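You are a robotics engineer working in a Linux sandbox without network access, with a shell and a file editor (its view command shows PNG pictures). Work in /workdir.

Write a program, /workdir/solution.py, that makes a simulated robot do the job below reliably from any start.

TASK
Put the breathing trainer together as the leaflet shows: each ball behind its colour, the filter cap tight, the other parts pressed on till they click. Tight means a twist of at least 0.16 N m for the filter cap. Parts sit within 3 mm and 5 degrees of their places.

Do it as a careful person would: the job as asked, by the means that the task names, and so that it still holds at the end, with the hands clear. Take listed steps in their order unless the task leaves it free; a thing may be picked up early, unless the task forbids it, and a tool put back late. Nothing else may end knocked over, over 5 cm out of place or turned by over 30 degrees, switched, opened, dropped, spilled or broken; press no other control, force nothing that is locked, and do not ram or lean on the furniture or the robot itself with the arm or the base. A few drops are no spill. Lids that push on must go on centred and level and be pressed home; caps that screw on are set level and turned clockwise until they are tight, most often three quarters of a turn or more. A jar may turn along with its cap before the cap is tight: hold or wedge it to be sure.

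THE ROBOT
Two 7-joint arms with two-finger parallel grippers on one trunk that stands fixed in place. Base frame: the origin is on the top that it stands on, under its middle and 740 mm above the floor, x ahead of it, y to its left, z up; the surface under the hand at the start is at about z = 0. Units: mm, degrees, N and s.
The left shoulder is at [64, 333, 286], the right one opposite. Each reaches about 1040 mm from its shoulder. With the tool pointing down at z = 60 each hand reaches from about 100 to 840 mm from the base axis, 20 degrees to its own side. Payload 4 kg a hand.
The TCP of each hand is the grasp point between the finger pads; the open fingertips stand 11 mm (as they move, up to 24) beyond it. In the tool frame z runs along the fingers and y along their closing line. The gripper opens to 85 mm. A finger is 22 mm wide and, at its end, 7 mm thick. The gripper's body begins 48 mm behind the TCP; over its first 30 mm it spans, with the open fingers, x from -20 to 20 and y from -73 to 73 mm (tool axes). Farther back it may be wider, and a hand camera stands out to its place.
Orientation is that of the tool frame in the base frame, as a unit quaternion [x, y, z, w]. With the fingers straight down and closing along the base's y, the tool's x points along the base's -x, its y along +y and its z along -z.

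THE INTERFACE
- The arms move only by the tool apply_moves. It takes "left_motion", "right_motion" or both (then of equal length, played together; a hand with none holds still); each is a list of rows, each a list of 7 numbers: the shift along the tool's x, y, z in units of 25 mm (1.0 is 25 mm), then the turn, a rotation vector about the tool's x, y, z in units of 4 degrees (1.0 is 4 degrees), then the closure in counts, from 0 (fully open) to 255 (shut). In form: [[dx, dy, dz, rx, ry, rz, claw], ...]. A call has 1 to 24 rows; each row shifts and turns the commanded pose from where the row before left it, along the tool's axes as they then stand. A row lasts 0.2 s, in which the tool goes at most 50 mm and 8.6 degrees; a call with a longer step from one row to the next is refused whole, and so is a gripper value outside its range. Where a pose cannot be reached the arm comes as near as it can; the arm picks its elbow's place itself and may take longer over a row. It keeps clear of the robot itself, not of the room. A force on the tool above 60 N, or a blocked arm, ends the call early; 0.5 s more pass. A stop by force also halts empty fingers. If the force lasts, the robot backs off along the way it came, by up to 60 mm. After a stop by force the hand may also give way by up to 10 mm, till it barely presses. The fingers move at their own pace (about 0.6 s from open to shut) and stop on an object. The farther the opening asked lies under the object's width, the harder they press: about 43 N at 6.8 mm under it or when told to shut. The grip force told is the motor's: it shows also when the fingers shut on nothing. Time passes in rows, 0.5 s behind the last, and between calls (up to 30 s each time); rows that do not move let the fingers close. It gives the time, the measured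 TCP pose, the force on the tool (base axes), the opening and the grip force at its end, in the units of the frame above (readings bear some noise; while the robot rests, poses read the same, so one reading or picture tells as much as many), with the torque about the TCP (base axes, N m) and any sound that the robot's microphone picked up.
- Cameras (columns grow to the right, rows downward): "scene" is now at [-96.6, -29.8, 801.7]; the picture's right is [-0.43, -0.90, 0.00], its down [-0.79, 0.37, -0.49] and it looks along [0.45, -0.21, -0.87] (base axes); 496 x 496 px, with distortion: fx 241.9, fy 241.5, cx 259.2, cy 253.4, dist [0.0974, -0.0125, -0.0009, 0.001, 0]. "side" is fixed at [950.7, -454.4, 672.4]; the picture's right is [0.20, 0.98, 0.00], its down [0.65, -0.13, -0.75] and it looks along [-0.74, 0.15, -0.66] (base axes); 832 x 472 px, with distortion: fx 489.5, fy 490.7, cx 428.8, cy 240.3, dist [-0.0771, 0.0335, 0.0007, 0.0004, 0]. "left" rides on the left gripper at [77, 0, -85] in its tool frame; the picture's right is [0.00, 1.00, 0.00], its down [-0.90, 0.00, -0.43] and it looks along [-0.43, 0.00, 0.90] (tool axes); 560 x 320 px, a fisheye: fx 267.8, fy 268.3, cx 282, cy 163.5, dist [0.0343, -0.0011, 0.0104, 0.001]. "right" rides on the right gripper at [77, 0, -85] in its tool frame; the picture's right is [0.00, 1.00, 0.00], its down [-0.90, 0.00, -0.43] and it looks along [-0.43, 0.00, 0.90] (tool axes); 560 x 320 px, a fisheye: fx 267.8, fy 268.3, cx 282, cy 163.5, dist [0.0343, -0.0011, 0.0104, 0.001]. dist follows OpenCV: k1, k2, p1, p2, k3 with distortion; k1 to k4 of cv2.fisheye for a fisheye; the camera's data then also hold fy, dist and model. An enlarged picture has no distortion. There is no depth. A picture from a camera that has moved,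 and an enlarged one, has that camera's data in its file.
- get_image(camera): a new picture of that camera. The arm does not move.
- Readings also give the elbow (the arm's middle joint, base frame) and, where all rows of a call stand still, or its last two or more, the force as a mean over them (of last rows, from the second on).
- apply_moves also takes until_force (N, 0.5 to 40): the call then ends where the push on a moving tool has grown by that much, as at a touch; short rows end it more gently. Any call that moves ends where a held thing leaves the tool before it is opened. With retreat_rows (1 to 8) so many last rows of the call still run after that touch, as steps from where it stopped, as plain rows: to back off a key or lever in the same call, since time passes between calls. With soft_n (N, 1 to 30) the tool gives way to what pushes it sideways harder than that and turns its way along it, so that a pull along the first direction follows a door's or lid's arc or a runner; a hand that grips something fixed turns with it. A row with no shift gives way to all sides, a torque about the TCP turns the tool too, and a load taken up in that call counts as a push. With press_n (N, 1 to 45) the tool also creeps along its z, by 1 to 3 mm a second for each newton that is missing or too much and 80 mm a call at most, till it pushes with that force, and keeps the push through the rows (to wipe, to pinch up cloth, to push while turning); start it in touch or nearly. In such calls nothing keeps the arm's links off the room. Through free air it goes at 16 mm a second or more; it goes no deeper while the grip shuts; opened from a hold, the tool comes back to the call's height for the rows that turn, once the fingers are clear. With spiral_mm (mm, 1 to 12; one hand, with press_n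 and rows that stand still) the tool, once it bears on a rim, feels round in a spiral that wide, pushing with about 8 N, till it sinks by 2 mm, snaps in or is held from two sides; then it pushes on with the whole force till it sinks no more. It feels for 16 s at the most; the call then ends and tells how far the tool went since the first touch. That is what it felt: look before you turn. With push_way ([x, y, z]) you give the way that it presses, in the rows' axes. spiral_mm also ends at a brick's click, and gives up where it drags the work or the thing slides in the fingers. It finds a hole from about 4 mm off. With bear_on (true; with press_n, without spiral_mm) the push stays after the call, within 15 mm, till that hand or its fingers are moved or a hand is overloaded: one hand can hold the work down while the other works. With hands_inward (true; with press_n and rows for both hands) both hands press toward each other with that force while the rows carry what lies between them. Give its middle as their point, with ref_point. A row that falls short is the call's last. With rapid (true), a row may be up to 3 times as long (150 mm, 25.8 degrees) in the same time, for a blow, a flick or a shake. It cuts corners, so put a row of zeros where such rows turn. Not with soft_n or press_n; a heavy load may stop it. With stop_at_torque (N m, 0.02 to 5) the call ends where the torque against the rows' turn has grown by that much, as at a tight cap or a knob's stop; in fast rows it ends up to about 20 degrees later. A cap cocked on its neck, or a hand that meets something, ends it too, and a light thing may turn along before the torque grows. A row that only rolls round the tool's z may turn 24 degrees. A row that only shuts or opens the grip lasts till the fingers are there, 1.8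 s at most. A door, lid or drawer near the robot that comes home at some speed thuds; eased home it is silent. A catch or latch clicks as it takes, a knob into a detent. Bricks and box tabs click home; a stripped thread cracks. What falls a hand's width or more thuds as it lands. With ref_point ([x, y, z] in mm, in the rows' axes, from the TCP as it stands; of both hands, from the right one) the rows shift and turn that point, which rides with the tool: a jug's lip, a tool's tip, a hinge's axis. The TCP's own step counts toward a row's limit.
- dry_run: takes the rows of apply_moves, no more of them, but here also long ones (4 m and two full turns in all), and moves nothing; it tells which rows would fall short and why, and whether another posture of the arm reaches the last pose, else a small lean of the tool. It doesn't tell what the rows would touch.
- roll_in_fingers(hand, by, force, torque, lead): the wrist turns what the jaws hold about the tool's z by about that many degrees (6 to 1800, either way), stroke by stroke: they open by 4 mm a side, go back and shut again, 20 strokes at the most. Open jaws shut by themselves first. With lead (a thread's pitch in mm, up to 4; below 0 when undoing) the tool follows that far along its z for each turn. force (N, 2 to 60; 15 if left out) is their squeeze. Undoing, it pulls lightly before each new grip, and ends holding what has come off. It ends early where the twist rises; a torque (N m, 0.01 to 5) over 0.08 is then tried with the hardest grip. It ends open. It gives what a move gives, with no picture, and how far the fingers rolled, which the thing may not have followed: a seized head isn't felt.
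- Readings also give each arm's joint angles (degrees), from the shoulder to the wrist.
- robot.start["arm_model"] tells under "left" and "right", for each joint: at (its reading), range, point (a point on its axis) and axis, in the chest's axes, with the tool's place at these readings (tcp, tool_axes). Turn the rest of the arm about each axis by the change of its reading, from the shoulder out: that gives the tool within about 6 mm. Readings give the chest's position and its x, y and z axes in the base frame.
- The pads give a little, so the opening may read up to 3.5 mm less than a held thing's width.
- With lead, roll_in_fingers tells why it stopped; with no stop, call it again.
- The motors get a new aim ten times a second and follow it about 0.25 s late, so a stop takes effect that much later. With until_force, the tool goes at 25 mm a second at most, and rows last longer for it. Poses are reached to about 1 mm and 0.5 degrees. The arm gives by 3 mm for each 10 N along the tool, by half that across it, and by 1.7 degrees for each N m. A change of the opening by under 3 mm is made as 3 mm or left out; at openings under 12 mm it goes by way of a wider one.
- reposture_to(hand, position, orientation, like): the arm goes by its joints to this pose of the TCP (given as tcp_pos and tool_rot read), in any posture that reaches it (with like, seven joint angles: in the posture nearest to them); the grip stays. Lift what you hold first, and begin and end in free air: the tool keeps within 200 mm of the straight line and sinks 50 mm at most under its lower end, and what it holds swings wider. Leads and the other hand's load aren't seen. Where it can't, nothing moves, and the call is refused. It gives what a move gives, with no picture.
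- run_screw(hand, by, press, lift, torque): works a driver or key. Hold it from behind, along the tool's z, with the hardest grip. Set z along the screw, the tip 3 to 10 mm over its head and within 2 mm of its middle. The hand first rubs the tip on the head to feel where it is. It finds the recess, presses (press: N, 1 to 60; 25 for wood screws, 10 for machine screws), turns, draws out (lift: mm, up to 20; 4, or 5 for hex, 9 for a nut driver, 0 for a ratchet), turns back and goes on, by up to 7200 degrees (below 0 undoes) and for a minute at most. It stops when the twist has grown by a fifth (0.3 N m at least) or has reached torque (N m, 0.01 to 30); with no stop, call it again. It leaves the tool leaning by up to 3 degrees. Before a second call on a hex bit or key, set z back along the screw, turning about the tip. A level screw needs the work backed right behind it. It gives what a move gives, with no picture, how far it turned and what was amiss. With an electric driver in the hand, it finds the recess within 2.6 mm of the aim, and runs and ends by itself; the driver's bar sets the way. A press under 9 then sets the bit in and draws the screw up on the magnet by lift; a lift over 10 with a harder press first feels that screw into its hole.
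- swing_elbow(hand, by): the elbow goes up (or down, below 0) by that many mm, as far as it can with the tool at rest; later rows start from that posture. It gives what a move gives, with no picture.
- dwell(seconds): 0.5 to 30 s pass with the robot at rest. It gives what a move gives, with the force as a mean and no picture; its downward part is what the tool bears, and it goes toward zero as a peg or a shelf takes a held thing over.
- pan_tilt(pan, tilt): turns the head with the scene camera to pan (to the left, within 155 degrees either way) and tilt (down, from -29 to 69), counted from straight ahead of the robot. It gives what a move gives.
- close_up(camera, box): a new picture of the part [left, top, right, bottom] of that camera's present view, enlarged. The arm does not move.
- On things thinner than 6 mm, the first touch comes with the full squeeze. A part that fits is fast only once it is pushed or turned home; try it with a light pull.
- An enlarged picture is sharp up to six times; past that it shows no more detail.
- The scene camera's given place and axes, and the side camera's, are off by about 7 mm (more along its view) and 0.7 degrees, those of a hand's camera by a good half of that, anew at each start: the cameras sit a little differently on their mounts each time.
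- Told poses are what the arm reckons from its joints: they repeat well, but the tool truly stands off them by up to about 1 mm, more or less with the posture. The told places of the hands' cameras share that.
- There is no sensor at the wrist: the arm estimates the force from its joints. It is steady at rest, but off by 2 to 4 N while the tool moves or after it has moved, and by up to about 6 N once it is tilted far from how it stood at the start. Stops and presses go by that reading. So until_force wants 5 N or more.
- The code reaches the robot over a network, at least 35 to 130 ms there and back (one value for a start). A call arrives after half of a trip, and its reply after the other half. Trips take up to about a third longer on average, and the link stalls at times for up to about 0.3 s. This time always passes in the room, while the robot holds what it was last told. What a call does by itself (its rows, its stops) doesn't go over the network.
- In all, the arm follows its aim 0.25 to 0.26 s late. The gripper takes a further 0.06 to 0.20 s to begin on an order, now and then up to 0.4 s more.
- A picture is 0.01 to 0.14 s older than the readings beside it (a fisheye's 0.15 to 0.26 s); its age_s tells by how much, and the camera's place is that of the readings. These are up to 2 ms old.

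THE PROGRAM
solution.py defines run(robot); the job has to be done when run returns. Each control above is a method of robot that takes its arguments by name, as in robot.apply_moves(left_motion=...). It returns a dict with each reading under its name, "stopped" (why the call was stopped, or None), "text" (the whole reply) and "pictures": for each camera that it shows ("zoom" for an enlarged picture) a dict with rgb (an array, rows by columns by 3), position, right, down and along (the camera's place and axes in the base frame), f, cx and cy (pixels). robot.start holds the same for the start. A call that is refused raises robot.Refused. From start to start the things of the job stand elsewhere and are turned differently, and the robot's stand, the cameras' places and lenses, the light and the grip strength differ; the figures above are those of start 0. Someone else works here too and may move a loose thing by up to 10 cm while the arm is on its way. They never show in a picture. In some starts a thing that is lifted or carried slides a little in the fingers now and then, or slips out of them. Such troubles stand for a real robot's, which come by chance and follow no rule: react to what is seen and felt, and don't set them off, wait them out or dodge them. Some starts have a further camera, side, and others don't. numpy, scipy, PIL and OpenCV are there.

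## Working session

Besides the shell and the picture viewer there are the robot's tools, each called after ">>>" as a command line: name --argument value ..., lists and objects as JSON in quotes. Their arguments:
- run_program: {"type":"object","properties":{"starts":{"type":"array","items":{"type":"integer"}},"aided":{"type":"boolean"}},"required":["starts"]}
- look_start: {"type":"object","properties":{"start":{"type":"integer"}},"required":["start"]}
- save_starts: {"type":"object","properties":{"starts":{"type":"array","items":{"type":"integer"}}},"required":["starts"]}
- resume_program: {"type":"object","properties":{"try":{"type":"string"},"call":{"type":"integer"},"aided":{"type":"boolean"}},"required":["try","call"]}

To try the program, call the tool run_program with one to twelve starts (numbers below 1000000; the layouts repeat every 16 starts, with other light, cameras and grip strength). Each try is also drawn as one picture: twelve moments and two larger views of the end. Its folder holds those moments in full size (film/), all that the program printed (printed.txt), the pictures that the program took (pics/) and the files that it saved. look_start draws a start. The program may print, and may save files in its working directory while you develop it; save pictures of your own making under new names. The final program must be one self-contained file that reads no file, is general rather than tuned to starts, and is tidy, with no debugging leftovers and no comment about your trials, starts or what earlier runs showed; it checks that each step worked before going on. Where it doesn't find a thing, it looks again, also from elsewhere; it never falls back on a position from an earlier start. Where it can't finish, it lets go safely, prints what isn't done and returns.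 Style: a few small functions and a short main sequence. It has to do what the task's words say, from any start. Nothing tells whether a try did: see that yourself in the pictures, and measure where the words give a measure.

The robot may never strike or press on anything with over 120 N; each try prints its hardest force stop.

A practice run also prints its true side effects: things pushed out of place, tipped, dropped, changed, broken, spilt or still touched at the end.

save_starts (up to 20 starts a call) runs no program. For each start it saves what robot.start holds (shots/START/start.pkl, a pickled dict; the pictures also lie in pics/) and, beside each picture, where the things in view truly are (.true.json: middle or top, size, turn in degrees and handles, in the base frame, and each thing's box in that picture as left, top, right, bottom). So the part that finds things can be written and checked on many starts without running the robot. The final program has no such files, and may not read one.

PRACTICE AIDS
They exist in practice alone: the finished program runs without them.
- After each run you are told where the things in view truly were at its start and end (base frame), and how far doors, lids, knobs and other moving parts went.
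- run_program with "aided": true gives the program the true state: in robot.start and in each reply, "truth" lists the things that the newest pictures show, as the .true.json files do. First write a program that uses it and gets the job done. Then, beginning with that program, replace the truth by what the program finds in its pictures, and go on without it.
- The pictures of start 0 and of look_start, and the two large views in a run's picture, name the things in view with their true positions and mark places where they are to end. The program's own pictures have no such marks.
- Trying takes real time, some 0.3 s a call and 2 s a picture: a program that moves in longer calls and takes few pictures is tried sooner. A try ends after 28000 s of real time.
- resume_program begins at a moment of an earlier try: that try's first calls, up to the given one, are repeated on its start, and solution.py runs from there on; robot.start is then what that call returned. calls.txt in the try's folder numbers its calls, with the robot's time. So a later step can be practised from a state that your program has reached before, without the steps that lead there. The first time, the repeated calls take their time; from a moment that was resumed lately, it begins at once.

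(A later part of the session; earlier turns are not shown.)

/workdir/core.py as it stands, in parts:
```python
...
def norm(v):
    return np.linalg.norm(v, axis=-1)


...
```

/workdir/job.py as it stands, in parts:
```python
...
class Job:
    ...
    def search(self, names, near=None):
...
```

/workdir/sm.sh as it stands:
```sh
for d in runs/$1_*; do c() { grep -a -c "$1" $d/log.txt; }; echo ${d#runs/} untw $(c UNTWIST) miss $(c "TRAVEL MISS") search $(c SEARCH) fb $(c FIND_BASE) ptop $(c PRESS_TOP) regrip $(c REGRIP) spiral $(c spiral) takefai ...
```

>>> run_program --starts '[100,103,112,113,114,115,116,70,71,72,73,75]' --aided true

```text
start 100: the program ran to its end; ended at 792 s after 463 calls; force stops 0; side effects: none; picture: runs/035_start100/film.png
truly, at the start (base frame, mm): trainer base middle [230.0, 302.0, 17.0], turned -158.0 degrees; red ball middle [349.0, 496.0, 22.0], turned -65.0 degrees; yellow ball middle [440.0, 538.0, 22.0], turned -65.0 degrees; green ball middle [394.0, 517.0, 22.0], turned -65.0 degrees; air filter middle [125.0, 165.0, 12.0], turned -52.0 degrees; clear tube middle [362.0, 372.0, 53.0], turned -139.0 degrees; clear tube middle [312.0, 428.0, 53.0], turned -125.0 degrees; clear tube middle [550.0, 545.0, 53.0], turned -131.0 degrees; air pipe middle [169.0, 118.0, 53.0], turned -150.0 degrees; top bridge middle [234.0, 81.0, 11.0], turned -125.0 degrees; filter cap middle [46.0, 178.0, 22.0], turned -59.0 degrees; ribbed connector middle [95.0, 128.0, 25.0], turned -105.0 degrees; mouthpiece middle [92.0, 245.0, 17.0], turned -108.0 degrees; dust cap middle [-41.0, 221.0, 8.0], turned -171.0 degrees; leaflet middle [472.0, 63.0, 133.0], turned -128.0 degrees; ball rest middle [394.0, 517.0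, 6.0], turned -155.0 degrees
truly, at the end (base frame, mm): trainer base middle [236.0, 305.0, 17.0], turned -151.0 degrees; red ball middle [299.0, 310.0, 43.0], turned -84.0 degrees; yellow ball middle [263.0, 289.0, 43.0], turned -111.0 degrees; green ball middle [226.0, 269.0, 43.0], turned -95.0 degrees; air filter middle [172.0, 300.0, 35.0], turned 88.0 degrees; clear tube middle [299.0, 311.0, 73.0], turned 150.0 degrees; clear tube middle [263.0, 290.0, 73.0], turned -124.0 degrees; clear tube middle [226.0, 269.0, 73.0], turned 149.0 degrees; air pipe middle [195.0, 252.0, 73.0], turned -90.0 degrees; top bridge middle [249.0, 282.0, 128.0], turned -151.0 degrees; filter cap middle [172.0, 300.0, 42.0], turned -9.0 degrees; ribbed connector middle [172.0, 300.0, 77.0], turned -147.0 degrees; mouthpiece middle [172.0, 300.0, 109.0], turned -98.0 degrees; dust cap middle [172.0, 300.0, 123.0], turned -81.0 degrees; ball rest middle [395.0, 517.0, 6.0], turned -155.0 degrees; leaflet middle [472.0, 63.0, 133.0], turned -128.0 degrees
tilts []
clicks 8

start 103: the program ran to its end; ended at 665 s after 409 calls; force stops 0; side effects: none; picture: runs/035_start103/film.png
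truly, at the start (base frame, mm): trainer base middle [252.0, -298.0, 17.0], turned -23.0 degrees; red ball middle [119.0, -209.0, 22.0], turned 41.0 degrees; yellow ball middle [54.0, -133.0, 22.0], turned 41.0 degrees; green ball middle [87.0, -171.0, 22.0], turned 41.0 degrees; air filter middle [273.0, -469.0, 12.0], turned 61.0 degrees; clear tube middle [228.0, -110.0, 53.0], turned -54.0 degrees; clear tube middle [140.0, -114.0, 53.0], turned -15.0 degrees; clear tube middle [144.0, 20.0, 53.0], turned -8.0 degrees; air pipe middle [449.0, -387.0, 53.0], turned -45.0 degrees; top bridge middle [543.0, -495.0, 11.0], turned -27.0 degrees; filter cap middle [379.0, -383.0, 22.0], turned 35.0 degrees; ribbed connector middle [417.0, -440.0, 25.0], turned -68.0 degrees; mouthpiece middle [303.0, -554.0, 17.0], turned -20.0 degrees; dust cap middle [234.0, -545.0, 8.0], turned -41.0 degrees; leaflet middle [432.0, -123.0, 133.0], turned -45.0 degrees
truly, at the end (base frame, mm): trainer base middle [253.0, -302.0, 17.0], turned -20.0 degrees; red ball middle [207.0, -257.0, 43.0], turned -24.0 degrees; yellow ball middle [245.0, -273.0, 43.0], turned 13.0 degrees; green ball middle [285.0, -287.0, 43.0], turned 15.0 degrees; air filter middle [299.0, -347.0, 35.0], turned 91.0 degrees; clear tube middle [207.0, -258.0, 73.0], turned -80.0 degrees; clear tube middle [247.0, -272.0, 73.0], turned -115.0 degrees; clear tube middle [286.0, -286.0, 73.0], turned -61.0 degrees; air pipe middle [320.0, -298.0, 73.0], turned -124.0 degrees; top bridge middle [262.0, -277.0, 128.0], turned -19.0 degrees; filter cap middle [298.0, -347.0, 42.0], turned 77.0 degrees; ribbed connector middle [298.0, -347.0, 77.0], turned 13.0 degrees; mouthpiece middle [298.0, -347.0,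 109.0], turned 50.0 degrees; dust cap middle [299.0, -347.0, 123.0], turned 42.0 degrees; leaflet middle [432.0, -123.0, 133.0], turned -45.0 degrees; ball rest middle [86.0, -171.0, 6.0], turned -49.0 degrees
tilts []
clicks 8

start 112: the program ran to its end; ended at 755 s after 404 calls; force stops 0; side effects: none; picture: runs/035_start112/film.png
truly, at the start (base frame, mm): trainer base middle [254.0, -342.0, 17.0], turned -25.0 degrees; red ball middle [111.0, -237.0, 22.0], turned 55.0 degrees; yellow ball middle [30.0, -180.0, 22.0], turned 55.0 degrees; green ball middle [70.0, -208.0, 22.0], turned 55.0 degrees; air filter middle [329.0, -470.0, 12.0], turned 31.0 degrees; clear tube middle [317.0, -157.0, 53.0], turned -48.0 degrees; clear tube middle [126.0, -142.0, 53.0], turned -16.0 degrees; clear tube middle [13.0, -101.0, 53.0], turned -80.0 degrees; air pipe middle [472.0, -464.0, 53.0], turned -66.0 degrees; top bridge middle [555.0, -392.0, 11.0], turned -32.0 degrees; filter cap middle [413.0, -536.0, 22.0], turned 61.0 degrees; ribbed connector middle [580.0, -536.0, 25.0], turned -67.0 degrees; mouthpiece middle [381.0, -413.0, 17.0], turned -43.0 degrees; dust cap middle [419.0, -652.0, 8.0], turned -79.0 degrees; leaflet middle [561.0, -161.0, 133.0], turned -47.0 degrees; ball rest middle [70.0, -208.0, 6.0], turned -35.0 degrees
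truly, at the end (base frame, mm): trainer base middle [254.0, -346.0, 17.0], turned -24.0 degrees; red ball middle [212.0, -300.0, 43.0], turned 38.0 degrees; yellow ball middle [249.0, -317.0, 43.0], turned -112.0 degrees; green ball middle [287.0, -334.0, 43.0], turned 9.0 degrees; air filter middle [296.0, -395.0, 35.0], turned 47.0 degrees; clear tube middle [212.0, -298.0, 73.0], turned -45.0 degrees; clear tube middle [250.0, -316.0, 73.0], turned -100.0 degrees; clear tube middle [288.0, -333.0, 73.0], turned 17.0 degrees; air pipe middle [321.0, -347.0, 73.0], turned -10.0 degrees; top bridge middle [265.0, -322.0, 128.0], turned -24.0 degrees; filter cap middle [296.0, -394.0, 42.0], turned 117.0 degrees; ribbed connector middle [296.0, -394.0, 77.0], turned 0.0 degrees; mouthpiece middle [296.0, -394.0, 110.0], turned 14.0 degrees; dust cap middle [296.0, -395.0, 123.0], turned -14.0 degrees; ball rest middle [72.0, -208.0, 6.0], turned -36.0 degrees; leaflet middle [561.0, -161.0, 133.0], turned -47.0 degrees
tilts []
clicks 8

start 113: the program ran to its end; ended at 657 s after 380 calls; force stops 0; side effects: none; picture: runs/035_start113/film.png
truly, at the start (base frame, mm): trainer base middle [285.0, -311.0, 17.0], turned -32.0 degrees; red ball middle [148.0, -245.0, 22.0], turned 64.0 degrees; yellow ball middle [58.0, -202.0, 22.0], turned 64.0 degrees; green ball middle [103.0, -223.0, 22.0], turned 64.0 degrees; air filter middle [350.0, -490.0, 12.0], turned 46.0 degrees; clear tube middle [164.0, -145.0, 53.0], turned -23.0 degrees; clear tube middle [210.0, -110.0, 53.0], turned -55.0 degrees; clear tube middle [232.0, -12.0, 53.0], turned -75.0 degrees; air pipe middle [401.0, -279.0, 53.0], turned -45.0 degrees; top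 bridge middle [553.0, -469.0, 11.0], turned -63.0 degrees; filter cap middle [413.0, -419.0, 22.0], turned 66.0 degrees; ribbed connector middle [448.0, -571.0, 25.0], turned -76.0 degrees; mouthpiece middle [185.0, -473.0, 17.0], turned -46.0 degrees; dust cap middle [311.0, -617.0, 8.0], turned -76.0 degrees; leaflet middle [550.0, -197.0, 133.0], turned -40.0 degrees
truly, at the end (base frame, mm): trainer base middle [276.0, -317.0, 17.0], turned -24.0 degrees; red ball middle [233.0, -269.0, 43.0], turned -50.0 degrees; yellow ball middle [271.0, -287.0, 43.0], turned -58.0 degrees; green ball middle [309.0, -304.0, 43.0], turned -71.0 degrees; air filter middle [319.0, -365.0, 37.0], turned 71.0 degrees; clear tube middle [233.0, -270.0, 73.0], turned -56.0 degrees; clear tube middle [272.0, -287.0, 73.0], turned -120.0 degrees; clear tube middle [310.0, -303.0, 73.0], turned -59.0 degrees; air pipe middle [343.0, -318.0, 73.0], turned -104.0 degrees; top bridge middle [286.0, -293.0, 128.0], turned -24.0 degrees; filter cap middle [318.0, -365.0, 42.0], turned 73.0 degrees; ribbed connector middle [318.0, -365.0, 77.0], turned -29.0 degrees; mouthpiece middle [319.0, -365.0, 109.0], turned 70.0 degrees; dust cap middle [319.0, -365.0, 123.0], turned 0.0 degrees; ball rest middle [105.0, -224.0, 6.0], turned -26.0 degrees; leaflet middle [550.0, -197.0, 133.0], turned -40.0 degrees
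tilts []
clicks 8

start 114: the program ran to its end; ended at 674 s after 384 calls; force stops 0; side effects: none; picture: runs/035_start114/film.png
truly, at the start (base frame, mm): trainer base middle [306.0, -320.0, 17.0], turned -39.0 degrees; red ball middle [171.0, -233.0, 22.0], turned 32.0 degrees; yellow ball middle [118.0, -148.0, 22.0], turned 32.0 degrees; green ball middle [145.0, -191.0, 22.0], turned 32.0 degrees; air filter middle [376.0, -437.0, 12.0], turned 75.0 degrees; clear tube middle [250.0, -143.0, 53.0], turned -41.0 degrees; clear tube middle [175.0, -91.0, 53.0], turned -50.0 degrees; clear tube middle [90.0, -43.0, 53.0], turned -49.0 degrees; air pipe middle [419.0, -396.0, 53.0], turned -71.0 degrees; top bridge middle [574.0, -479.0, 11.0], turned -40.0 degrees; filter cap middle [464.0, -506.0, 22.0], turned 12.0 degrees; ribbed connector middle [557.0, -556.0, 25.0], turned -30.0 degrees; mouthpiece middle [336.0, -553.0, 17.0], turned -49.0 degrees; dust cap middle [446.0, -614.0, 8.0], turned -42.0 degrees; leaflet middle [518.0, -114.0, 133.0], turned -31.0 degrees
truly, at the end (base frame, mm): trainer base middle [302.0, -326.0, 17.0], turned -33.0 degrees; red ball middle [266.0, -273.0, 43.0], turned -1.0 degrees; yellow ball middle [303.0, -295.0, 43.0], turned -36.0 degrees; green ball middle [338.0, -318.0, 43.0], turned 5.0 degrees; air filter middle [336.0, -381.0, 35.0], turned 161.0 degrees; clear tube middle [267.0, -273.0, 73.0], turned -51.0 degrees; clear tube middle [302.0, -296.0, 73.0], turned -93.0 degrees; clear tube middle [338.0, -318.0, 73.0], turned -44.0 degrees; air pipe middle [368.0, -338.0, 73.0], turned -97.0 degrees; top bridge middle [316.0, -304.0, 128.0], turned -32.0 degrees; filter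 cap middle [336.0, -380.0, 42.0], turned 39.0 degrees; ribbed connector middle [336.0, -380.0, 77.0], turned -2.0 degrees; mouthpiece middle [336.0, -380.0, 110.0], turned 48.0 degrees; dust cap middle [337.0, -380.0, 123.0], turned 16.0 degrees; ball rest middle [146.0, -191.0, 6.0], turned -58.0 degrees; leaflet middle [518.0, -114.0, 133.0], turned -31.0 degrees
tilts [('mouthpiece', 1), ('dust cap', 1)]
clicks 8

start 115: the program ran to its end; ended at 736 s after 411 calls; force stops 0; side effects: none; picture: runs/035_start115/film.png
truly, at the start (base frame, mm): trainer base middle [325.0, -299.0, 17.0], turned -15.0 degrees; red ball middle [47.0, -212.0, 22.0], turned 9.0 degrees; yellow ball middle [32.0, -113.0, 22.0], turned 9.0 degrees; green ball middle [39.0, -162.0, 22.0], turned 9.0 degrees; air filter middle [281.0, -527.0, 12.0], turned 31.0 degrees; clear tube middle [169.0, -261.0, 53.0], turned -35.0 degrees; clear tube middle [221.0, -149.0, 53.0], turned -78.0 degrees; clear tube middle [113.0, -43.0, 53.0], turned -39.0 degrees; air pipe middle [453.0, -399.0, 53.0], turned -29.0 degrees; top bridge middle [562.0, -559.0, 11.0], turned -39.0 degrees; filter cap middle [443.0, -552.0, 22.0], turned 48.0 degrees; ribbed connector middle [392.0, -674.0, 25.0], turned -62.0 degrees; mouthpiece middle [352.0, -558.0, 17.0], turned -59.0 degrees; dust cap middle [386.0, -502.0, 8.0], turned -32.0 degrees; leaflet middle [523.0, -168.0, 133.0], turned -49.0 degrees
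truly, at the end (base frame, mm): trainer base middle [326.0, -298.0, 17.0], turned -15.0 degrees; red ball middle [278.0, -257.0, 43.0], turned -105.0 degrees; yellow ball middle [318.0, -268.0, 43.0], turned -6.0 degrees; green ball middle [358.0, -278.0, 43.0], turned 18.0 degrees; air filter middle [375.0, -339.0, 35.0], turned 66.0 degrees; clear tube middle [277.0, -257.0, 73.0], turned -60.0 degrees; clear tube middle [358.0, -279.0, 73.0], turned 60.0 degrees; clear tube middle [318.0, -268.0, 73.0], turned -24.0 degrees; air pipe middle [393.0, -289.0, 73.0], turned -4.0 degrees; top bridge middle [333.0, -272.0, 128.0], turned -15.0 degrees; filter cap middle [375.0, -339.0, 42.0], turned -7.0 degrees; ribbed connector middle [375.0, -339.0, 77.0], turned 93.0 degrees; mouthpiece middle [375.0, -339.0, 109.0], turned -56.0 degrees; dust cap middle [375.0, -339.0, 123.0], turned 33.0 degrees; leaflet middle [523.0, -168.0, 133.0], turned -49.0 degrees; ball rest middle [39.0, -162.0, 6.0], turned -81.0 degrees
tilts [('clear tube', 180)]
clicks 8

start 116: the program ran to its end; ended at 869 s after 474 calls; force stops 0; side effects: none; picture: runs/035_start116/film.png
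truly, at the start (base frame, mm): trainer base middle [230.0, 303.0, 17.0], turned -158.0 degrees; red ball middle [349.0, 496.0, 22.0], turned -65.0 degrees; yellow ball middle [439.0, 538.0, 22.0], turned -65.0 degrees; green ball middle [394.0, 517.0, 22.0], turned -65.0 degrees; air filter middle [125.0, 165.0, 12.0], turned -52.0 degrees; clear tube middle [362.0, 372.0, 53.0], turned -139.0 degrees; clear tube middle [312.0, 428.0, 53.0], turned -125.0 degrees; clear tube middle [550.0, 545.0, 53.0], turned -131.0 degrees; air pipe middle [169.0, 118.0, 53.0], turned -149.0 degrees; top bridge middle [234.0, 81.0, 11.0], turned -125.0 degrees; filter cap middle [46.0, 178.0, 22.0], turned -59.0 degrees; ribbed connector middle [95.0, 128.0, 25.0], turned -105.0 degrees; mouthpiece middle [92.0, 245.0, 17.0], turned -108.0 degrees; dust cap middle [-41.0, 221.0, 8.0], turned -171.0 degrees; leaflet middle [472.0, 63.0, 133.0], turned -128.0 degrees; ball rest middle [394.0, 517.0, 6.0], turned -155.0 degrees
truly, at the end (base frame, mm): trainer base middle [230.0, 305.0, 17.0], turned -157.0 degrees; red ball middle [294.0, 304.0, 43.0], turned -94.0 degrees; yellow ball middle [256.0, 288.0, 43.0], turned -111.0 degrees; green ball middle [215.0, 272.0, 43.0], turned -101.0 degrees; air filter middle [166.0, 308.0, 35.0], turned 81.0 degrees; clear tube middle [294.0, 305.0, 73.0], turned 142.0 degrees; clear tube middle [255.0, 288.0, 73.0], turned -131.0 degrees; clear tube middle [216.0, 271.0, 73.0], turned 143.0 degrees; air pipe middle [183.0, 257.0, 73.0], turned -96.0 degrees; top bridge middle [240.0, 282.0, 128.0], turned -157.0 degrees; filter cap middle [166.0, 307.0, 42.0], turned 95.0 degrees; ribbed connector middle [166.0, 307.0, 77.0], turned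 -31.0 degrees; mouthpiece middle [166.0, 307.0, 109.0], turned -94.0 degrees; dust cap middle [166.0, 307.0, 123.0], turned -78.0 degrees; ball rest middle [394.0, 517.0, 6.0], turned -154.0 degrees; leaflet middle [472.0, 63.0, 133.0], turned -128.0 degrees
tilts [('air filter', 1)]
clicks 8

start 70: the program ran to its end; ended at 740 s after 427 calls; force stops 0; side effects: none; picture: runs/035_start70/film.png
truly, at the start (base frame, mm): trainer base middle [260.0, -265.0, 17.0], turned -84.0 degrees; red ball middle [2.0, -225.0, 22.0], turned 8.0 degrees; yellow ball middle [-12.0, -126.0, 22.0], turned 8.0 degrees; green ball middle [-5.0, -175.0, 22.0], turned 8.0 degrees; air filter middle [412.0, -352.0, 12.0], turned 49.0 degrees; clear tube middle [156.0, -175.0, 53.0], turned -30.0 degrees; clear tube middle [87.0, -119.0, 53.0], turned -22.0 degrees; clear tube middle [228.0, -49.0, 53.0], turned -52.0 degrees; air pipe middle [431.0, -415.0, 53.0], turned -31.0 degrees; top bridge middle [567.0, -427.0, 11.0], turned -49.0 degrees; filter cap middle [380.0, -510.0, 22.0], turned 71.0 degrees; ribbed connector middle [543.0, -496.0, 25.0], turned -80.0 degrees; mouthpiece middle [285.0, -468.0, 17.0], turned -17.0 degrees; dust cap middle [437.0, -600.0, 8.0], turned -73.0 degrees; leaflet middle [505.0, -148.0, 133.0], turned -48.0 degrees
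truly, at the end (base frame, mm): trainer base middle [252.0, -264.0, 17.0], turned -76.0 degrees; red ball middle [263.0, -201.0, 43.0], turned -59.0 degrees; yellow ball middle [274.0, -241.0, 43.0], turned -81.0 degrees; green ball middle [283.0, -281.0, 43.0], turned 155.0 degrees; air filter middle [240.0, -326.0, 35.0], turned -7.0 degrees; clear tube middle [263.0, -201.0, 73.0], turned -61.0 degrees; clear tube middle [284.0, -282.0, 73.0], turned -158.0 degrees; clear tube middle [273.0, -242.0, 73.0], turned -14.0 degrees; air pipe middle [293.0, -317.0, 73.0], turned -27.0 degrees; top bridge middle [277.0, -257.0, 128.0], turned -76.0 degrees; filter cap middle [240.0, -326.0, 42.0], turned 125.0 degrees; ribbed connector middle [240.0, -326.0, 77.0], turned -55.0 degrees; mouthpiece middle [240.0, -326.0, 109.0], turned 27.0 degrees; dust cap middle [240.0, -326.0, 123.0], turned -29.0 degrees; leaflet middle [505.0, -148.0, 133.0], turned -48.0 degrees; ball rest middle [-5.0, -177.0, 6.0], turned -82.0 degrees
tilts [('air filter', 1)]
clicks 8

start 71: the program ran to its end; ended at 637 s after 367 calls; force stops 0; side effects: none; picture: runs/035_start71/film.png
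truly, at the start (base frame, mm): trainer base middle [252.0, -298.0, 17.0], turned -23.0 degrees; red ball middle [120.0, -209.0, 22.0], turned 41.0 degrees; yellow ball middle [54.0, -133.0, 22.0], turned 41.0 degrees; green ball middle [87.0, -171.0, 22.0], turned 41.0 degrees; air filter middle [273.0, -469.0, 12.0], turned 61.0 degrees; clear tube middle [228.0, -110.0, 53.0], turned -54.0 degrees; clear tube middle [140.0, -114.0, 53.0], turned -15.0 degrees; clear tube middle [144.0, 20.0, 53.0], turned -8.0 degrees; air pipe middle [449.0, -387.0, 53.0], turned -45.0 degrees; top bridge middle [543.0, -495.0, 11.0], turned -27.0 degrees; filter cap middle [379.0, -383.0, 22.0], turned 35.0 degrees; ribbed connector middle [417.0, -440.0, 25.0], turned -68.0 degrees; mouthpiece middle [304.0, -554.0, 17.0], turned -20.0 degrees; dust cap middle [234.0, -545.0, 8.0], turned -41.0 degrees; leaflet middle [432.0, -123.0, 133.0], turned -45.0 degrees
truly, at the end (base frame, mm): trainer base middle [249.0, -304.0, 17.0], turned -18.0 degrees; red ball middle [201.0, -260.0, 43.0], turned 0.0 degrees; yellow ball middle [243.0, -274.0, 43.0], turned 11.0 degrees; green ball middle [283.0, -287.0, 43.0], turned 3.0 degrees; air filter middle [295.0, -348.0, 35.0], turned 92.0 degrees; clear tube middle [202.0, -261.0, 73.0], turned -26.0 degrees; clear tube middle [242.0, -274.0, 73.0], turned -114.0 degrees; clear tube middle [282.0, -287.0, 73.0], turned -56.0 degrees; air pipe middle [316.0, -299.0, 73.0], turned -123.0 degrees; top bridge middle [257.0, -279.0, 128.0], turned -18.0 degrees; filter cap middle [295.0, -348.0, 42.0], turned 78.0 degrees; ribbed connector middle [295.0, -348.0, 77.0], turned 23.0 degrees; mouthpiece middle [295.0, -348.0, 109.0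], turned 52.0 degrees; dust cap middle [295.0, -348.0, 123.0], turned 41.0 degrees; leaflet middle [432.0, -123.0, 133.0], turned -45.0 degrees; ball rest middle [86.0, -171.0, 6.0], turned -49.0 degrees
tilts []
clicks 8

start 72: the program ran to its end; ended at 682 s after 372 calls; force stops 0; side effects: none; picture: runs/035_start72/film.png
truly, at the start (base frame, mm): trainer base middle [287.0, -320.0, 17.0], turned -10.0 degrees; red ball middle [40.0, -212.0, 22.0], turned 36.0 degrees; yellow ball middle [-19.0, -131.0, 22.0], turned 36.0 degrees; green ball middle [10.0, -172.0, 22.0], turned 36.0 degrees; air filter middle [377.0, -416.0, 12.0], turned 70.0 degrees; clear tube middle [111.0, -158.0, 53.0], turned -70.0 degrees; clear tube middle [229.0, -135.0, 53.0], turned -70.0 degrees; clear tube middle [71.0, -52.0, 53.0], turned -57.0 degrees; air pipe middle [385.0, -233.0, 53.0], turned -62.0 degrees; top bridge middle [527.0, -458.0, 11.0], turned -71.0 degrees; filter cap middle [400.0, -490.0, 22.0], turned 60.0 degrees; ribbed connector middle [434.0, -571.0, 25.0], turned -26.0 degrees; mouthpiece middle [239.0, -498.0, 17.0], turned -33.0 degrees; dust cap middle [357.0, -567.0, 8.0], turned -61.0 degrees; leaflet middle [539.0, -158.0, 133.0], turned -54.0 degrees
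truly, at the end (base frame, mm): trainer base middle [284.0, -329.0, 17.0], turned -4.0 degrees; red ball middle [228.0, -300.0, 43.0], turned -48.0 degrees; yellow ball middle [271.0, -302.0, 43.0], turned -101.0 degrees; green ball middle [311.0, -304.0, 43.0], turned -83.0 degrees; air filter middle [340.0, -360.0, 35.0], turned 106.0 degrees; clear tube middle [270.0, -302.0, 73.0], turned -143.0 degrees; clear tube middle [228.0, -299.0, 73.0], turned -110.0 degrees; clear tube middle [312.0, -304.0, 73.0], turned 10.0 degrees; air pipe middle [348.0, -307.0, 73.0], turned -76.0 degrees; top bridge middle [286.0, -303.0, 128.0], turned -4.0 degrees; filter cap middle [340.0, -360.0, 42.0], turned 87.0 degrees; ribbed connector middle [340.0, -360.0, 77.0], turned 60.0 degrees; mouthpiece middle [340.0, -360.0, 109.0], turned -76.0 degrees; dust cap middle [340.0, -360.0, 123.0], turned -64.0 degrees; leaflet middle [539.0, -158.0, 133.0], turned -54.0 degrees; ball rest middle [11.0, -171.0, 6.0], turned -54.0 degrees
tilts []
clicks 8

start 73: the program ran to its end; ended at 727 s after 401 calls; force stops 0; side effects: none; picture: runs/035_start73/film.png
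truly, at the start (base frame, mm): trainer base middle [286.0, -295.0, 17.0], turned -18.0 degrees; red ball middle [144.0, -186.0, 22.0], turned 38.0 degrees; yellow ball middle [82.0, -108.0, 22.0], turned 38.0 degrees; green ball middle [113.0, -147.0, 22.0], turned 38.0 degrees; air filter middle [320.0, -446.0, 12.0], turned 39.0 degrees; clear tube middle [223.0, -158.0, 53.0], turned -47.0 degrees; clear tube middle [166.0, -99.0, 53.0], turned -21.0 degrees; clear tube middle [15.0, -88.0, 53.0], turned -37.0 degrees; air pipe middle [412.0, -373.0, 53.0], turned -77.0 degrees; top bridge middle [561.0, -431.0, 11.0], turned -18.0 degrees; filter cap middle [261.0, -485.0, 22.0], turned 14.0 degrees; ribbed connector middle [457.0, -580.0, 25.0], turned -61.0 degrees; mouthpiece middle [409.0, -459.0, 17.0], turned -60.0 degrees; dust cap middle [341.0, -547.0, 8.0], turned -75.0 degrees; leaflet middle [369.0, -46.0, 133.0], turned -37.0 degrees
truly, at the end (base frame, mm): trainer base middle [289.0, -295.0, 17.0], turned -18.0 degrees; red ball middle [242.0, -251.0, 43.0], turned 11.0 degrees; yellow ball middle [280.0, -265.0, 43.0], turned -144.0 degrees; green ball middle [321.0, -277.0, 43.0], turned -174.0 degrees; air filter middle [336.0, -338.0, 35.0], turned 62.0 degrees; clear tube middle [241.0, -252.0, 73.0], turned -37.0 degrees; clear tube middle [281.0, -265.0, 73.0], turned -128.0 degrees; clear tube middle [321.0, -278.0, 73.0], turned 66.0 degrees; air pipe middle [356.0, -289.0, 73.0], turned -65.0 degrees; top bridge middle [297.0, -270.0, 128.0], turned -18.0 degrees; filter cap middle [336.0, -338.0, 42.0], turned 57.0 degrees; ribbed connector middle [336.0, -338.0, 77.0], turned 42.0 degrees; mouthpiece middle [336.0, -338.0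, 109.0], turned 103.0 degrees; dust cap middle [336.0, -338.0, 123.0], turned -5.0 degrees; leaflet middle [369.0, -46.0, 133.0], turned -37.0 degrees; ball rest middle [114.0, -148.0, 6.0], turned -52.0 degrees
tilts [('mouthpiece', 1), ('dust cap', 1)]
clicks 8

start 75: the program ran to its end; ended at 720 s after 395 calls; force stops 0; side effects: none; picture: runs/035_start75/film.png
truly, at the start (base frame, mm): trainer base middle [334.0, -359.0, 17.0], turned -47.0 degrees; red ball middle [93.0, -186.0, 22.0], turned 34.0 degrees; yellow ball middle [37.0, -103.0, 22.0], turned 34.0 degrees; green ball middle [65.0, -144.0, 22.0], turned 34.0 degrees; air filter middle [264.0, -431.0, 12.0], turned 25.0 degrees; clear tube middle [159.0, -280.0, 53.0], turned -60.0 degrees; clear tube middle [265.0, -169.0, 53.0], turned -72.0 degrees; clear tube middle [170.0, -25.0, 53.0], turned -29.0 degrees; air pipe middle [398.0, -304.0, 53.0], turned -61.0 degrees; top bridge middle [585.0, -513.0, 11.0], turned -15.0 degrees; filter cap middle [449.0, -438.0, 22.0], turned 7.0 degrees; ribbed connector middle [317.0, -592.0, 25.0], turned -55.0 degrees; mouthpiece middle [252.0, -521.0, 17.0], turned -64.0 degrees; dust cap middle [440.0, -517.0, 8.0], turned -26.0 degrees; leaflet middle [535.0, -121.0, 133.0], turned -36.0 degrees
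truly, at the end (base frame, mm): trainer base middle [338.0, -362.0, 17.0], turned -51.0 degrees; red ball middle [321.0, -299.0, 43.0], turned -79.0 degrees; yellow ball middle [348.0, -334.0, 43.0], turned -7.0 degrees; green ball middle [373.0, -365.0, 43.0], turned -59.0 degrees; air filter middle [354.0, -424.0, 35.0], turned 35.0 degrees; clear tube middle [321.0, -301.0, 73.0], turned -107.0 degrees; clear tube middle [348.0, -333.0, 73.0], turned 78.0 degrees; clear tube middle [374.0, -366.0, 73.0], turned -39.0 degrees; air pipe middle [397.0, -394.0, 73.0], turned -2.0 degrees; top bridge middle [358.0, -346.0, 128.0], turned -51.0 degrees; filter cap middle [354.0, -424.0, 42.0], turned -84.0 degrees; ribbed connector middle [354.0, -424.0, 77.0], turned 34.0 degrees; mouthpiece middle [354.0, -424.0, 109.0], turned 25.0 degrees; dust cap middle [354.0, -424.0, 123.0], turned 3.0 degrees; leaflet middle [535.0, -121.0, 133.0], turned -36.0 degrees; ball rest middle [65.0, -144.0, 6.0], turned -56.0 degrees
tilts []
clicks 8
```

```bash
cd /workdir && sh sm.sh 035; python - <<'E'
import re,glob,numpy as np
for r in ('032_start103','035_start103'):
    c=[l.split() for l in open(f'runs/{r}/calls.txt')]
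    n=[int(x[0]) for x in c if x[3]=='close_up']
    print(r,np.diff(n).tolist())
for f in sorted(glob.glob('runs/035*/log.txt')):
    tag=''
    for l in open(f):
        if l.startswith('=='): tag=l[3:16].strip()
        m=re.search(r' F \[(.*?)\]',l)
        if m:
            F=np.array(m[1].split(),float)
            if np.linalg.norm(F)>48 or np.hypot(*F[:2])>14: print(f[9:17],tag,l.strip()[:130])
E
grep -h "PRESS_TOP\|REGRIP\|snap\|^==" runs/035_start103/log.txt | cut -c1-130
```

```text
035_start100 untw 9 miss 9 search 1 fb 0 ptop 1 regrip 0 spiral 0 takefail 0 ballin 3 thud 2 left 0
035_start103 untw 1 miss 1 search 2 fb 0 ptop 2 regrip 0 spiral 0 takefail 0 ballin 3 thud 1 left 1
035_start112 untw 2 miss 0 search 2 fb 0 ptop 0 regrip 0 spiral 0 takefail 1 ballin 3 thud 1 left 0
035_start113 untw 1 miss 0 search 1 fb 0 ptop 1 regrip 0 spiral 0 takefail 0 ballin 3 thud 1 left 0
035_start114 untw 1 miss 0 search 1 fb 0 ptop 1 regrip 0 spiral 0 takefail 0 ballin 3 thud 1 left 0
035_start115 untw 2 miss 1 search 3 fb 0 ptop 1 regrip 0 spiral 0 takefail 1 ballin 3 thud 3 left 1
035_start116 untw 7 miss 7 search 1 fb 0 ptop 0 regrip 0 spiral 0 takefail 0 ballin 3 thud 0 left 0
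035_start70 untw 1 miss 0 search 2 fb 0 ptop 0 regrip 0 spiral 0 takefail 1 ballin 3 thud 1 left 0
035_start71 untw 1 miss 0 search 1 fb 0 ptop 0 regrip 0 spiral 0 takefail 0 ballin 3 thud 2 left 0
035_start72 untw 2 miss 0 search 1 fb 0 ptop 0 regrip 0 spiral 0 takefail 0 ballin 3 thud 1 left 0
035_start73 untw 2 miss 0 search 1 fb 0 ptop 1 regrip 0 spiral 1 takefail 0 ballin 3 thud 0 left 0
035_start75 untw 2 miss 0 search 2 fb 0 ptop 0 regrip 0 spiral 0 takefail 1 ballin 3 thud 1 left 0
032_start103 [6, 4, 4, 4, 4, 4, 4, 5, 4, 5, 4, 3, 5, 8, 3, 5, 9, 17, 12, 17, 11, 3, 5, 4, 15, 13, 3, 6, 14, 3, 5, 13, 3, 5, 7, 4, 3, 5, 7, 4, 3, 5, 7, 4, 3, 5, 14, 3, 5, 15, 3, 5, 11, 3, 5, 14, 3, 5]
035_start103 [6, 4, 4, 4, 4, 4, 4, 5, 4, 5, 4, 3, 5, 8, 3, 5, 9, 17, 11, 11, 11, 3, 5, 3, 13, 14, 3, 6, 14, 3, 5, 13, 3, 5, 7, 4, 3, 5, 7, 4, 3, 5, 7, 4, 3, 5, 15, 14, 3, 4, 4, 4, 3, 5, 15, 3, 5, 11, 3, 5, 14, 3, 5, 14]
== filter #45 cpu 51
== filter cap #61 cpu 51
== tube #128 cpu 53
      #164 t331.0 [ 204.  -260.2  148.9] w 23.9 4.3 F [-2.6 -1.3 34. ] Tz 0.12 press_n=33 heard: snap
  PRESS_TOP
== tube #166 cpu 54
      #186 t363.1 [ 248.9 -273.2  119.7] w 30.8 34.8 F [-1.9 -0.5 30.8] Tz 0.14 press_n=33 heard: snap
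== tube #189 cpu 54
      #207 t394.1 [ 287.  -286.7  116.2] w 31.2 32.6 F [-1.3 -2.5 26.9] Tz -0.08 press_n=29 heard: snap
== red ball #210 cpu 55
== yellow ball #229 cpu 55
== green ball #248 cpu 56
== pipe #267 cpu 56
      #302 t517.8 [ 321.1 -297.7  148.8] w 0.0 47.2 F [ 0.3  1.  31.7] Tz 0.14 press_n=33 heard: snap
  PRESS_TOP
== bridge #304 cpu 57
      #339 t564.8 [ 262.9 -277.5  149.5] w 38.0 35.0 F [-2.7  0.7 33.2] Tz -0.02 press_n=37 heard: snap
== connector #342 cpu 59
      #359 t593.3 [ 298.9 -345.5   98.5] w 22.4 34.1 F [-3.6 -0.4 16.4] Tz 0.01 press_n=25 heard: snap
== mouthpiece #361 cpu 59
      #380 t624.3 [ 299.  -347.2  138.2] w 17.7 34.7 F [-2.5  2.9 28.4] Tz -0.02 press_n=33 heard: snap
== dust cap #383 cpu 59
      #400 t655.8 [ 299.8 -346.4  141.7] w 23.6 35.3 F [ 0.2  1.  19.7] Tz 0.21 press_n=25 heard: snap
```

```bash
cd /workdir && python - <<'E'
import numpy as np
for r in ('032_start103','035_start103'):
    c=[l.split() for l in open(f'runs/{r}/calls.txt')]
    t=np.array([0]+[float(x[1]) for x in c]); d=np.diff(t)
    print(r,' '.join((f'\n[{x[0]}]' if x[3]=='close_up' else 'R' if x[3][0]=='r' else f'{v:.1f}') for x,v in list(zip(c,d))[75:182]))
E
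sed -n '/== tube #128/,/== tube #166/p' runs/035_start103/log.txt | cut -c1-150; grep -B8 -A3 spiral runs/035_start73/log.txt | cut -c1-200
```

```text
032_start103 1.7 0.8 1.0 5.1 0.8 0.7 
[82] 1.1 1.9 1.1 5.7 5.3 1.6 5.6 4.6 5.3 4.4 2.3 R 5.4 1.8 0.7 0.8 
[99] 1.4 1.8 1.2 6.1 8.0 0.8 1.7 6.1 4.5 0.8 0.8 
[111] 1.3 1.3 1.2 6.0 4.3 1.7 5.6 4.6 5.3 4.4 2.7 R 5.4 1.8 0.7 0.8 
[128] 1.3 1.4 1.6 4.6 1.2 1.1 0.9 3.7 0.8 0.7 
[139] 3.4 0.7 
[142] 1.2 3.0 1.3 0.7 
[147] 2.4 1.3 0.8 
[151] 1.2 3.1 1.2 1.1 1.2 1.1 1.2 2.2 0.8 0.7 1.2 0.8 1.3 0.8 
[166] 1.2 0.9 2.2 1.1 1.2 1.1 1.2 1.0 1.2 3.6 0.7 0.8 
[179] 3.4 0.8 
[182]
035_start103 1.6 0.7 1.0 5.2 0.7 0.8 
[82] 1.3 1.9 1.1 5.6 3.9 2.0 5.5 4.5 5.4 4.3 2.2 R 5.3 1.8 0.7 0.8 
[99] 1.3 1.7 1.1 6.4 3.9 1.6 5.5 4.5 0.7 0.8 
[110] 1.1 1.4 1.1 6.0 4.7 2.0 5.7 4.5 0.8 0.7 
[121] 1.1 1.4 1.2 5.2 1.0 1.3 0.8 3.4 0.8 0.7 
[132] 3.4 0.7 
[135] 1.9 3.0 1.3 0.7 
[140] 0.9 0.8 
[143] 1.2 3.1 1.2 1.1 1.1 1.2 2.0 0.8 1.1 0.8 1.8 0.7 
[156] 1.4 0.9 2.2 1.1 1.2 1.1 1.2 1.1 0.8 0.8 4.2 0.7 0.8 
[170] 3.6 0.7 
[173] 1.9 5.4 0.7 1.4 0.7 
[179] 1.1 3.2 1.1
== tube #128 cpu 53
  plan tube H60 L10 -> H27 L10 cost 0.0
      @ [ 230. -108.  170.] H60 L10 J[ 45  15 -10 119   4  56   2]
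    #132 conf tube 0.85 q0.59 [ 228.8 -110.2    0. ] 0.0 err[ 0.8 -0.2 -0.5] tilt0
      #133 t295.2 [ 230.  -107.3   99.3] w 48.1 0.1 F [-0.7  0.   0.2] Tz -0.16 until_force=15
    #135 conf tube 0.58 q0.56 [ 228.9 -110.2    0. ] 0.0 err[ 0.9 -0.2 -0.5] tilt0
      @ [ 214. -250.  160.] H27 L10 J[ 30   3   3 137   0  50   0]
    inhand8 tube q0.56 fwd -1.0 side 0.3 z 1.1 pitch 0.1 err[1.  0.2 0.6] tilt0
    inhand2 tube q0.55 fwd -0.6 side 0.4 z 0.5 pitch 0.2 err[ 0.5 -0.1 -0.1] tilt0
    #140 conf base 0.86 q0.69 [ 251.7 -302.4   -0.3] -19.2 err[ 0.7  0.6 -0.3] tilt0
    inhand8 tube q0.59 fwd -0.5 side -0.2 z 0.7 pitch -0.4 err[0.6 0.5 0.8] tilt0
    inhand2 tube q0.59 fwd -0.3 side -0.2 z 0.3 pitch -0.3 err[0.3 0.3 0.3] tilt0
    #143 conf base 0.87 q0.70 [ 251.6 -302.5   -0.5] -19.2 err[ 0.6  0.5 -0.5] tilt0
  aim [ 207.6 -257.5  118.4]
      #145 t309.0 [ 208.4 -257.7  120.7] w 31.5 34.6 F [-0.9 -0.1 13.4] Tz 0.08 press_n=12
      #146 t310.2 [ 208.6 -257.8  120.7] w 31.5 35.0 F [-1.4  1.9 16.3] Tz 0.06 press_n=17
      #147 t311.3 [ 208.4 -257.3  120.6] w 31.5 34.4 F [ 0.  -0.4 22.8] Tz 0.02 press_n=21
      #148 t312.4 [ 209.1 -257.8  119.5] w 31.5 34.0 F [-1.4  0.8 21.9] Tz 0.01 press_n=25
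      #149 t313.6 [ 208.2 -257.6  115.1] w 31.2 31.9 F [ 1.2 -1.1 18.2] Tz -0.14 press_n=29
      @ [ 204. -260.  188.] H31 L3 J[ 28  -8   2 139   1  53   4]
    #156 conf base 0.85 q0.61 [ 251.5 -302.7   -0.3] -19.0 err[ 0.5  0.3 -0.3] tilt0
      @ [ 204. -260.  159.] H21 L3 J[ 27  -4   2 143   0  44  -4]
      #159 t325.3 [ 205.3 -259.3  150.2] w 23.2 0.7 F [ 0.4 -0.7 12.6] Tz -0.05 press_n=12
      #160 t326.4 [ 205.5 -259.3  150. ] w 23.2 1.2 F [ 1.4 -0.7 18. ] Tz -0.08 press_n=17
      #161 t327.6 [ 205.8 -259.   149.9] w 23.2 1.5 F [ 1.  -0.2 21.2] Tz 0.0 press_n=21
      #162 t328.7 [ 205.7 -259.1  149.7] w 23.6 2.7 F [ 1.   0.2 26.3] Tz 0.03 press_n=25
      #163 t329.9 [ 206.1 -258.9  149.6] w 23.6 3.0 F [ 0.9  1.1 29.6] Tz 0.03 press_n=29
      #164 t331.0 [ 204.  -260.2  148.9] w 23.9 4.3 F [-2.6 -1.3 34. ] Tz 0.12 press_n=33 heard: snap
  PRESS_TOP
== tube #166 cpu 54
    #314 conf base 0.88 q0.66 [ 285.9 -299.7    0.4] -16.4 err[-0.1  0.3  0.4] tilt0
  aim [ 294.  -274.1  150.5]
      #316 t589.5 [ 294.2 -274.3  155.6] w 37.9 44.7 F [-2.4 -0.8 11.8] Tz -0.03 press_n=12
    #319 conf base 0.93 q0.98 [ 285.9 -298.5    0.4] -17.5 err[-0.1  0.5  0.4] tilt0
    inhand8 bridge q0.37 fwd 1.0 side -1.1 z -5.3 pitch -0.8 err[-0.6  0.2 -1. ] tilt0
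    inhand2 bridge q0.30 fwd -0.1 side 0.2 z -0.2 pitch -0.3 err[-0.  -1.3  4.1] tilt0
    #322 conf base 0.89 q0.66 [ 285.9 -298.3    0.5] -17.2 err[-0.1  0.7  0.5] tilt0
  aim [ 294.3 -272.5  150.7]
      #324 t611.4 [ 297.7 -269.2  155.5] w 37.9 44.9 F [-3.4 -0.1  9.6] Tz -0.09 spiral_mm=4 press_n=16 the right tool went since the first touch: [3.5, 3.6, -3.6]
      #325 t612.5 [ 297.9 -269.4  155.3] w 37.9 45.1 F [-4.  -1.6 17.9] Tz -0.07 press_n=17
      #326 t613.7 [ 298.1 -269.3  155.3] w 37.9 45.3 F [-4.4 -1.7 20.6] Tz -0.07 press_n=21
      #327 t614.9 [ 297.7 -269.5  154.4] w 37.9 44.6 F [-4.4 -2.5 24.3] Tz 0.01 press_n=25 heard: snap
```

```bash
cd /workdir && cat > solution.py <<'E'
def run(robot):
    print('\n'.join(l for l in robot.start['text'].splitlines() if not l.startswith(('left','chest','head'))))
E
sed -n '/== filter cap/,/== tube #128/p' runs/035_start103/log.txt | sed -n '12,50p' | cut -c1-150
```

```text
      #75 t155.9 [ 296.2 -346.7   58.9] w 38.0 34.9 F [-0.8 -0.6 10.9] Tz 0.09 press_n=12
  stroke H156 L0 span 320
      @ [ 293. -347.   98.] H156 L0 J[-26  17 -26 140  16  26 142]
    #82 conf base 0.97 q0.62 [ 253.  -298.5    0.1] -23.0 err[0.  0.5 0.1] tilt0
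      #85 t170.2 [ 295.7 -346.7   57.4] w 38.8 35.4 F [-1.5  0.1 19.2] Tz 0.07 press_n=20
      #86 t175.8 [ 296.1 -347.    53.8] w 38.0 32.2 F [ 0.3  1.  20.4] Tz 0.01 press_n=20 stop_at_torque=0.3
      #87 t179.7 [ 295.6 -347.1   53. ] w 38.0 31.7 F [-2.8  2.2 19.6] Tz 0.08 press_n=20 stop_at_torque=0.3
      @ [ 296. -348.   92.] H156 L0 J[  46   26   68  143  -45   35 -106]
  UNTWIST
      @ [ 296. -347.   96.] H156 L0 J[-11  15  -8 141   5  24 154]
    #99 conf base 0.97 q0.62 [ 253.6 -298.7    0.1] -23.0 err[0.6 0.3 0.1] tilt0
      #102 t223.2 [ 295.3 -346.4   55.4] w 38.4 34.8 F [-0.2 -0.3 21.3] Tz -0.06 press_n=20
      #103 t229.6 [ 297.  -348.    53.2] w 38.4 34.1 F [ 1.7  2.6 18.6] Tz 0.01 press_n=20 stop_at_torque=0.3
      #104 t233.5 [ 295.6 -347.8   51.9] w 38.4 34.1 F [-3.   1.6 18.6] Tz 0.01 press_n=20 stop_at_torque=0.3
      @ [ 296. -346.   94.] H156 L0 J[-17  16 -16 141  11  24 148]
    #110 conf base 0.97 q0.62 [ 254.  -299.1    0.1] -23.0 err[-0.  -0.1  0.1] tilt0
      #113 t250.3 [ 296.3 -347.2   53.9] w 38.8 40.2 F [-1.8  0.2 20. ] Tz 0.06 press_n=20
      #114 t256.3 [ 297.1 -348.1   52.3] w 38.8 40.3 F [ 0.3  0.7 21.5] Tz 0.03 press_n=20 stop_at_torque=0.3
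      #115 t261.0 [ 296.2 -348.    50.8] w 38.8 39.9 F [-4.6  3.  20.8] Tz -0.14 press_n=20 stop_at_torque=0.3
      @ [ 296. -347.   92.] H156 L0 J[-27  18 -27 140  20  25 138]
    #121 conf base 0.97 q0.62 [ 254.4 -299.2    0. ] -23.0 err[0.4 0.8 0. ] tilt0
      #124 t278.5 [ 296.6 -348.    52.2] w 38.4 38.3 F [-2.5 -0.4 21.9] Tz -0.14 press_n=20
      #125 t283.7 [ 297.6 -347.3   50.7] w 38.4 35.8 F [2.5 0.1 0.1] Tz -0.04 press_n=20 stop_at_torque=0.3 stopped in row 16 (right hand): the torque
      #126 t284.7 [ 297.4 -347.3   50.6] w 38.4 36.2 F [0.  1.1 1.7] Tz 0.05 press_n=20 stop_at_torque=0.3 stopped in row 3 (right hand): the torque g
== tube #128 cpu 53
```

>>> resume_program --try "032_start103" --call 104

```text
start 103: the program ran to its end; ended at 243 s after 0 calls; force stops 0; side effects: trainer cap is still touched; picture: runs/036_start103/film.png
truly, at the start (base frame, mm): trainer base middle [252.0, -298.0, 17.0], turned -23.0 degrees; red ball middle [119.0, -209.0, 22.0], turned 41.0 degrees; yellow ball middle [54.0, -133.0, 22.0], turned 41.0 degrees; green ball middle [87.0, -171.0, 22.0], turned 41.0 degrees; air filter middle [273.0, -469.0, 12.0], turned 61.0 degrees; clear tube middle [228.0, -110.0, 53.0], turned -54.0 degrees; clear tube middle [140.0, -114.0, 53.0], turned -15.0 degrees; clear tube middle [144.0, 20.0, 53.0], turned -8.0 degrees; air pipe middle [449.0, -387.0, 53.0], turned -45.0 degrees; top bridge middle [543.0, -495.0, 11.0], turned -27.0 degrees; filter cap middle [379.0, -383.0, 22.0], turned 35.0 degrees; ribbed connector middle [417.0, -440.0, 25.0], turned -68.0 degrees; mouthpiece middle [303.0, -554.0, 17.0], turned -20.0 degrees; dust cap middle [234.0, -545.0, 8.0], turned -41.0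 degrees; leaflet middle [432.0, -123.0, 133.0], turned -45.0 degrees
truly, at the end (base frame, mm): trainer base middle [251.0, -299.0, 17.0], turned -22.0 degrees; red ball middle [119.0, -209.0, 22.0], turned 41.0 degrees; yellow ball middle [54.0, -133.0, 22.0], turned 41.0 degrees; green ball middle [87.0, -171.0, 22.0], turned 41.0 degrees; air filter middle [295.0, -346.0, 35.0], turned 89.0 degrees; clear tube middle [228.0, -110.0, 53.0], turned -54.0 degrees; clear tube middle [140.0, -114.0, 53.0], turned -15.0 degrees; clear tube middle [144.0, 20.0, 53.0], turned -8.0 degrees; air pipe middle [449.0, -387.0, 53.0], turned -45.0 degrees; top bridge middle [543.0, -495.0, 11.0], turned -27.0 degrees; filter cap middle [295.0, -346.0, 45.0], turned 161.0 degrees; ribbed connector middle [417.0, -440.0, 25.0], turned -68.0 degrees; mouthpiece middle [303.0, -554.0, 17.0], turned -20.0 degrees; dust cap middle [234.0, -545.0, 8.0], turned -41.0 degrees; leaflet middle [432.0, -123.0, 133.0], turned -45.0 degrees; ball rest middle [87.0, -171.0, 6.0], turned -49.0 degrees
t: 243.0
right_tcp_pos: [294.6, -346.3, 51.1]
right_tool_rot: [-0.207, 0.978, 0.0, 0.002]
right_ft_force: [-2.6, 1.0, 19.3]
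right_ft_torque: [0.1, 0.0, 0.01]
right_width: 38.4
right_grasp_force: 32.5
right_joint angles: [39.0, 35.5, 61.2, 146.0, -66.7, 33.8, -76.6]
right_elbow: [259.1, -180.1, 625.0]
right joints allow a turn about the tool's z of: [60.0, -360.0]
```

>>> resume_program --try "032_start103" --call 103

```text
start 103: the program ran to its end; ended at 235 s after 0 calls; force stops 0; side effects: trainer cap is still touched; picture: runs/037_start103/film.png
truly, at the start (base frame, mm): trainer base middle [252.0, -298.0, 17.0], turned -23.0 degrees; red ball middle [119.0, -209.0, 22.0], turned 41.0 degrees; yellow ball middle [54.0, -133.0, 22.0], turned 41.0 degrees; green ball middle [87.0, -171.0, 22.0], turned 41.0 degrees; air filter middle [273.0, -469.0, 12.0], turned 61.0 degrees; clear tube middle [228.0, -110.0, 53.0], turned -54.0 degrees; clear tube middle [140.0, -114.0, 53.0], turned -15.0 degrees; clear tube middle [144.0, 20.0, 53.0], turned -8.0 degrees; air pipe middle [449.0, -387.0, 53.0], turned -45.0 degrees; top bridge middle [543.0, -495.0, 11.0], turned -27.0 degrees; filter cap middle [379.0, -383.0, 22.0], turned 35.0 degrees; ribbed connector middle [417.0, -440.0, 25.0], turned -68.0 degrees; mouthpiece middle [303.0, -554.0, 17.0], turned -20.0 degrees; dust cap middle [234.0, -545.0, 8.0], turned -41.0 degrees; leaflet middle [432.0, -123.0, 133.0], turned -45.0 degrees
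truly, at the end (base frame, mm): trainer base middle [251.0, -299.0, 17.0], turned -22.0 degrees; red ball middle [119.0, -209.0, 22.0], turned 41.0 degrees; yellow ball middle [54.0, -133.0, 22.0], turned 41.0 degrees; green ball middle [87.0, -171.0, 22.0], turned 41.0 degrees; air filter middle [295.0, -346.0, 35.0], turned 89.0 degrees; clear tube middle [228.0, -110.0, 53.0], turned -54.0 degrees; clear tube middle [140.0, -114.0, 53.0], turned -15.0 degrees; clear tube middle [144.0, 20.0, 53.0], turned -8.0 degrees; air pipe middle [449.0, -387.0, 53.0], turned -45.0 degrees; top bridge middle [543.0, -495.0, 11.0], turned -27.0 degrees; filter cap middle [295.0, -346.0, 46.0], turned -10.0 degrees; ribbed connector middle [417.0, -440.0, 25.0], turned -68.0 degrees; mouthpiece middle [303.0, -554.0, 17.0], turned -20.0 degrees; dust cap middle [234.0, -545.0, 8.0], turned -41.0 degrees; leaflet middle [432.0, -123.0, 133.0], turned -45.0 degrees; ball rest middle [87.0, -171.0, 6.0], turned -49.0 degrees
t: 235.0
right_tcp_pos: [295.3, -345.9, 53.3]
right_tool_rot: [0.964, 0.267, 0.001, 0.0]
right_ft_force: [-1.6, 1.6, 1.8]
right_ft_torque: [-0.24, -0.36, -0.15]
right_width: 38.4
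right_grasp_force: 33.5
right_joint angles: [14.0, 24.8, 23.6, 144.8, -38.9, 15.5, 76.5]
right_elbow: [235.1, -293.1, 667.0]
right joints allow a turn about the tool's z of: [260.0, -220.0]
stopped in row 17 (right hand): the torque grew by the amount asked; the commanded pose is now the measured one
```

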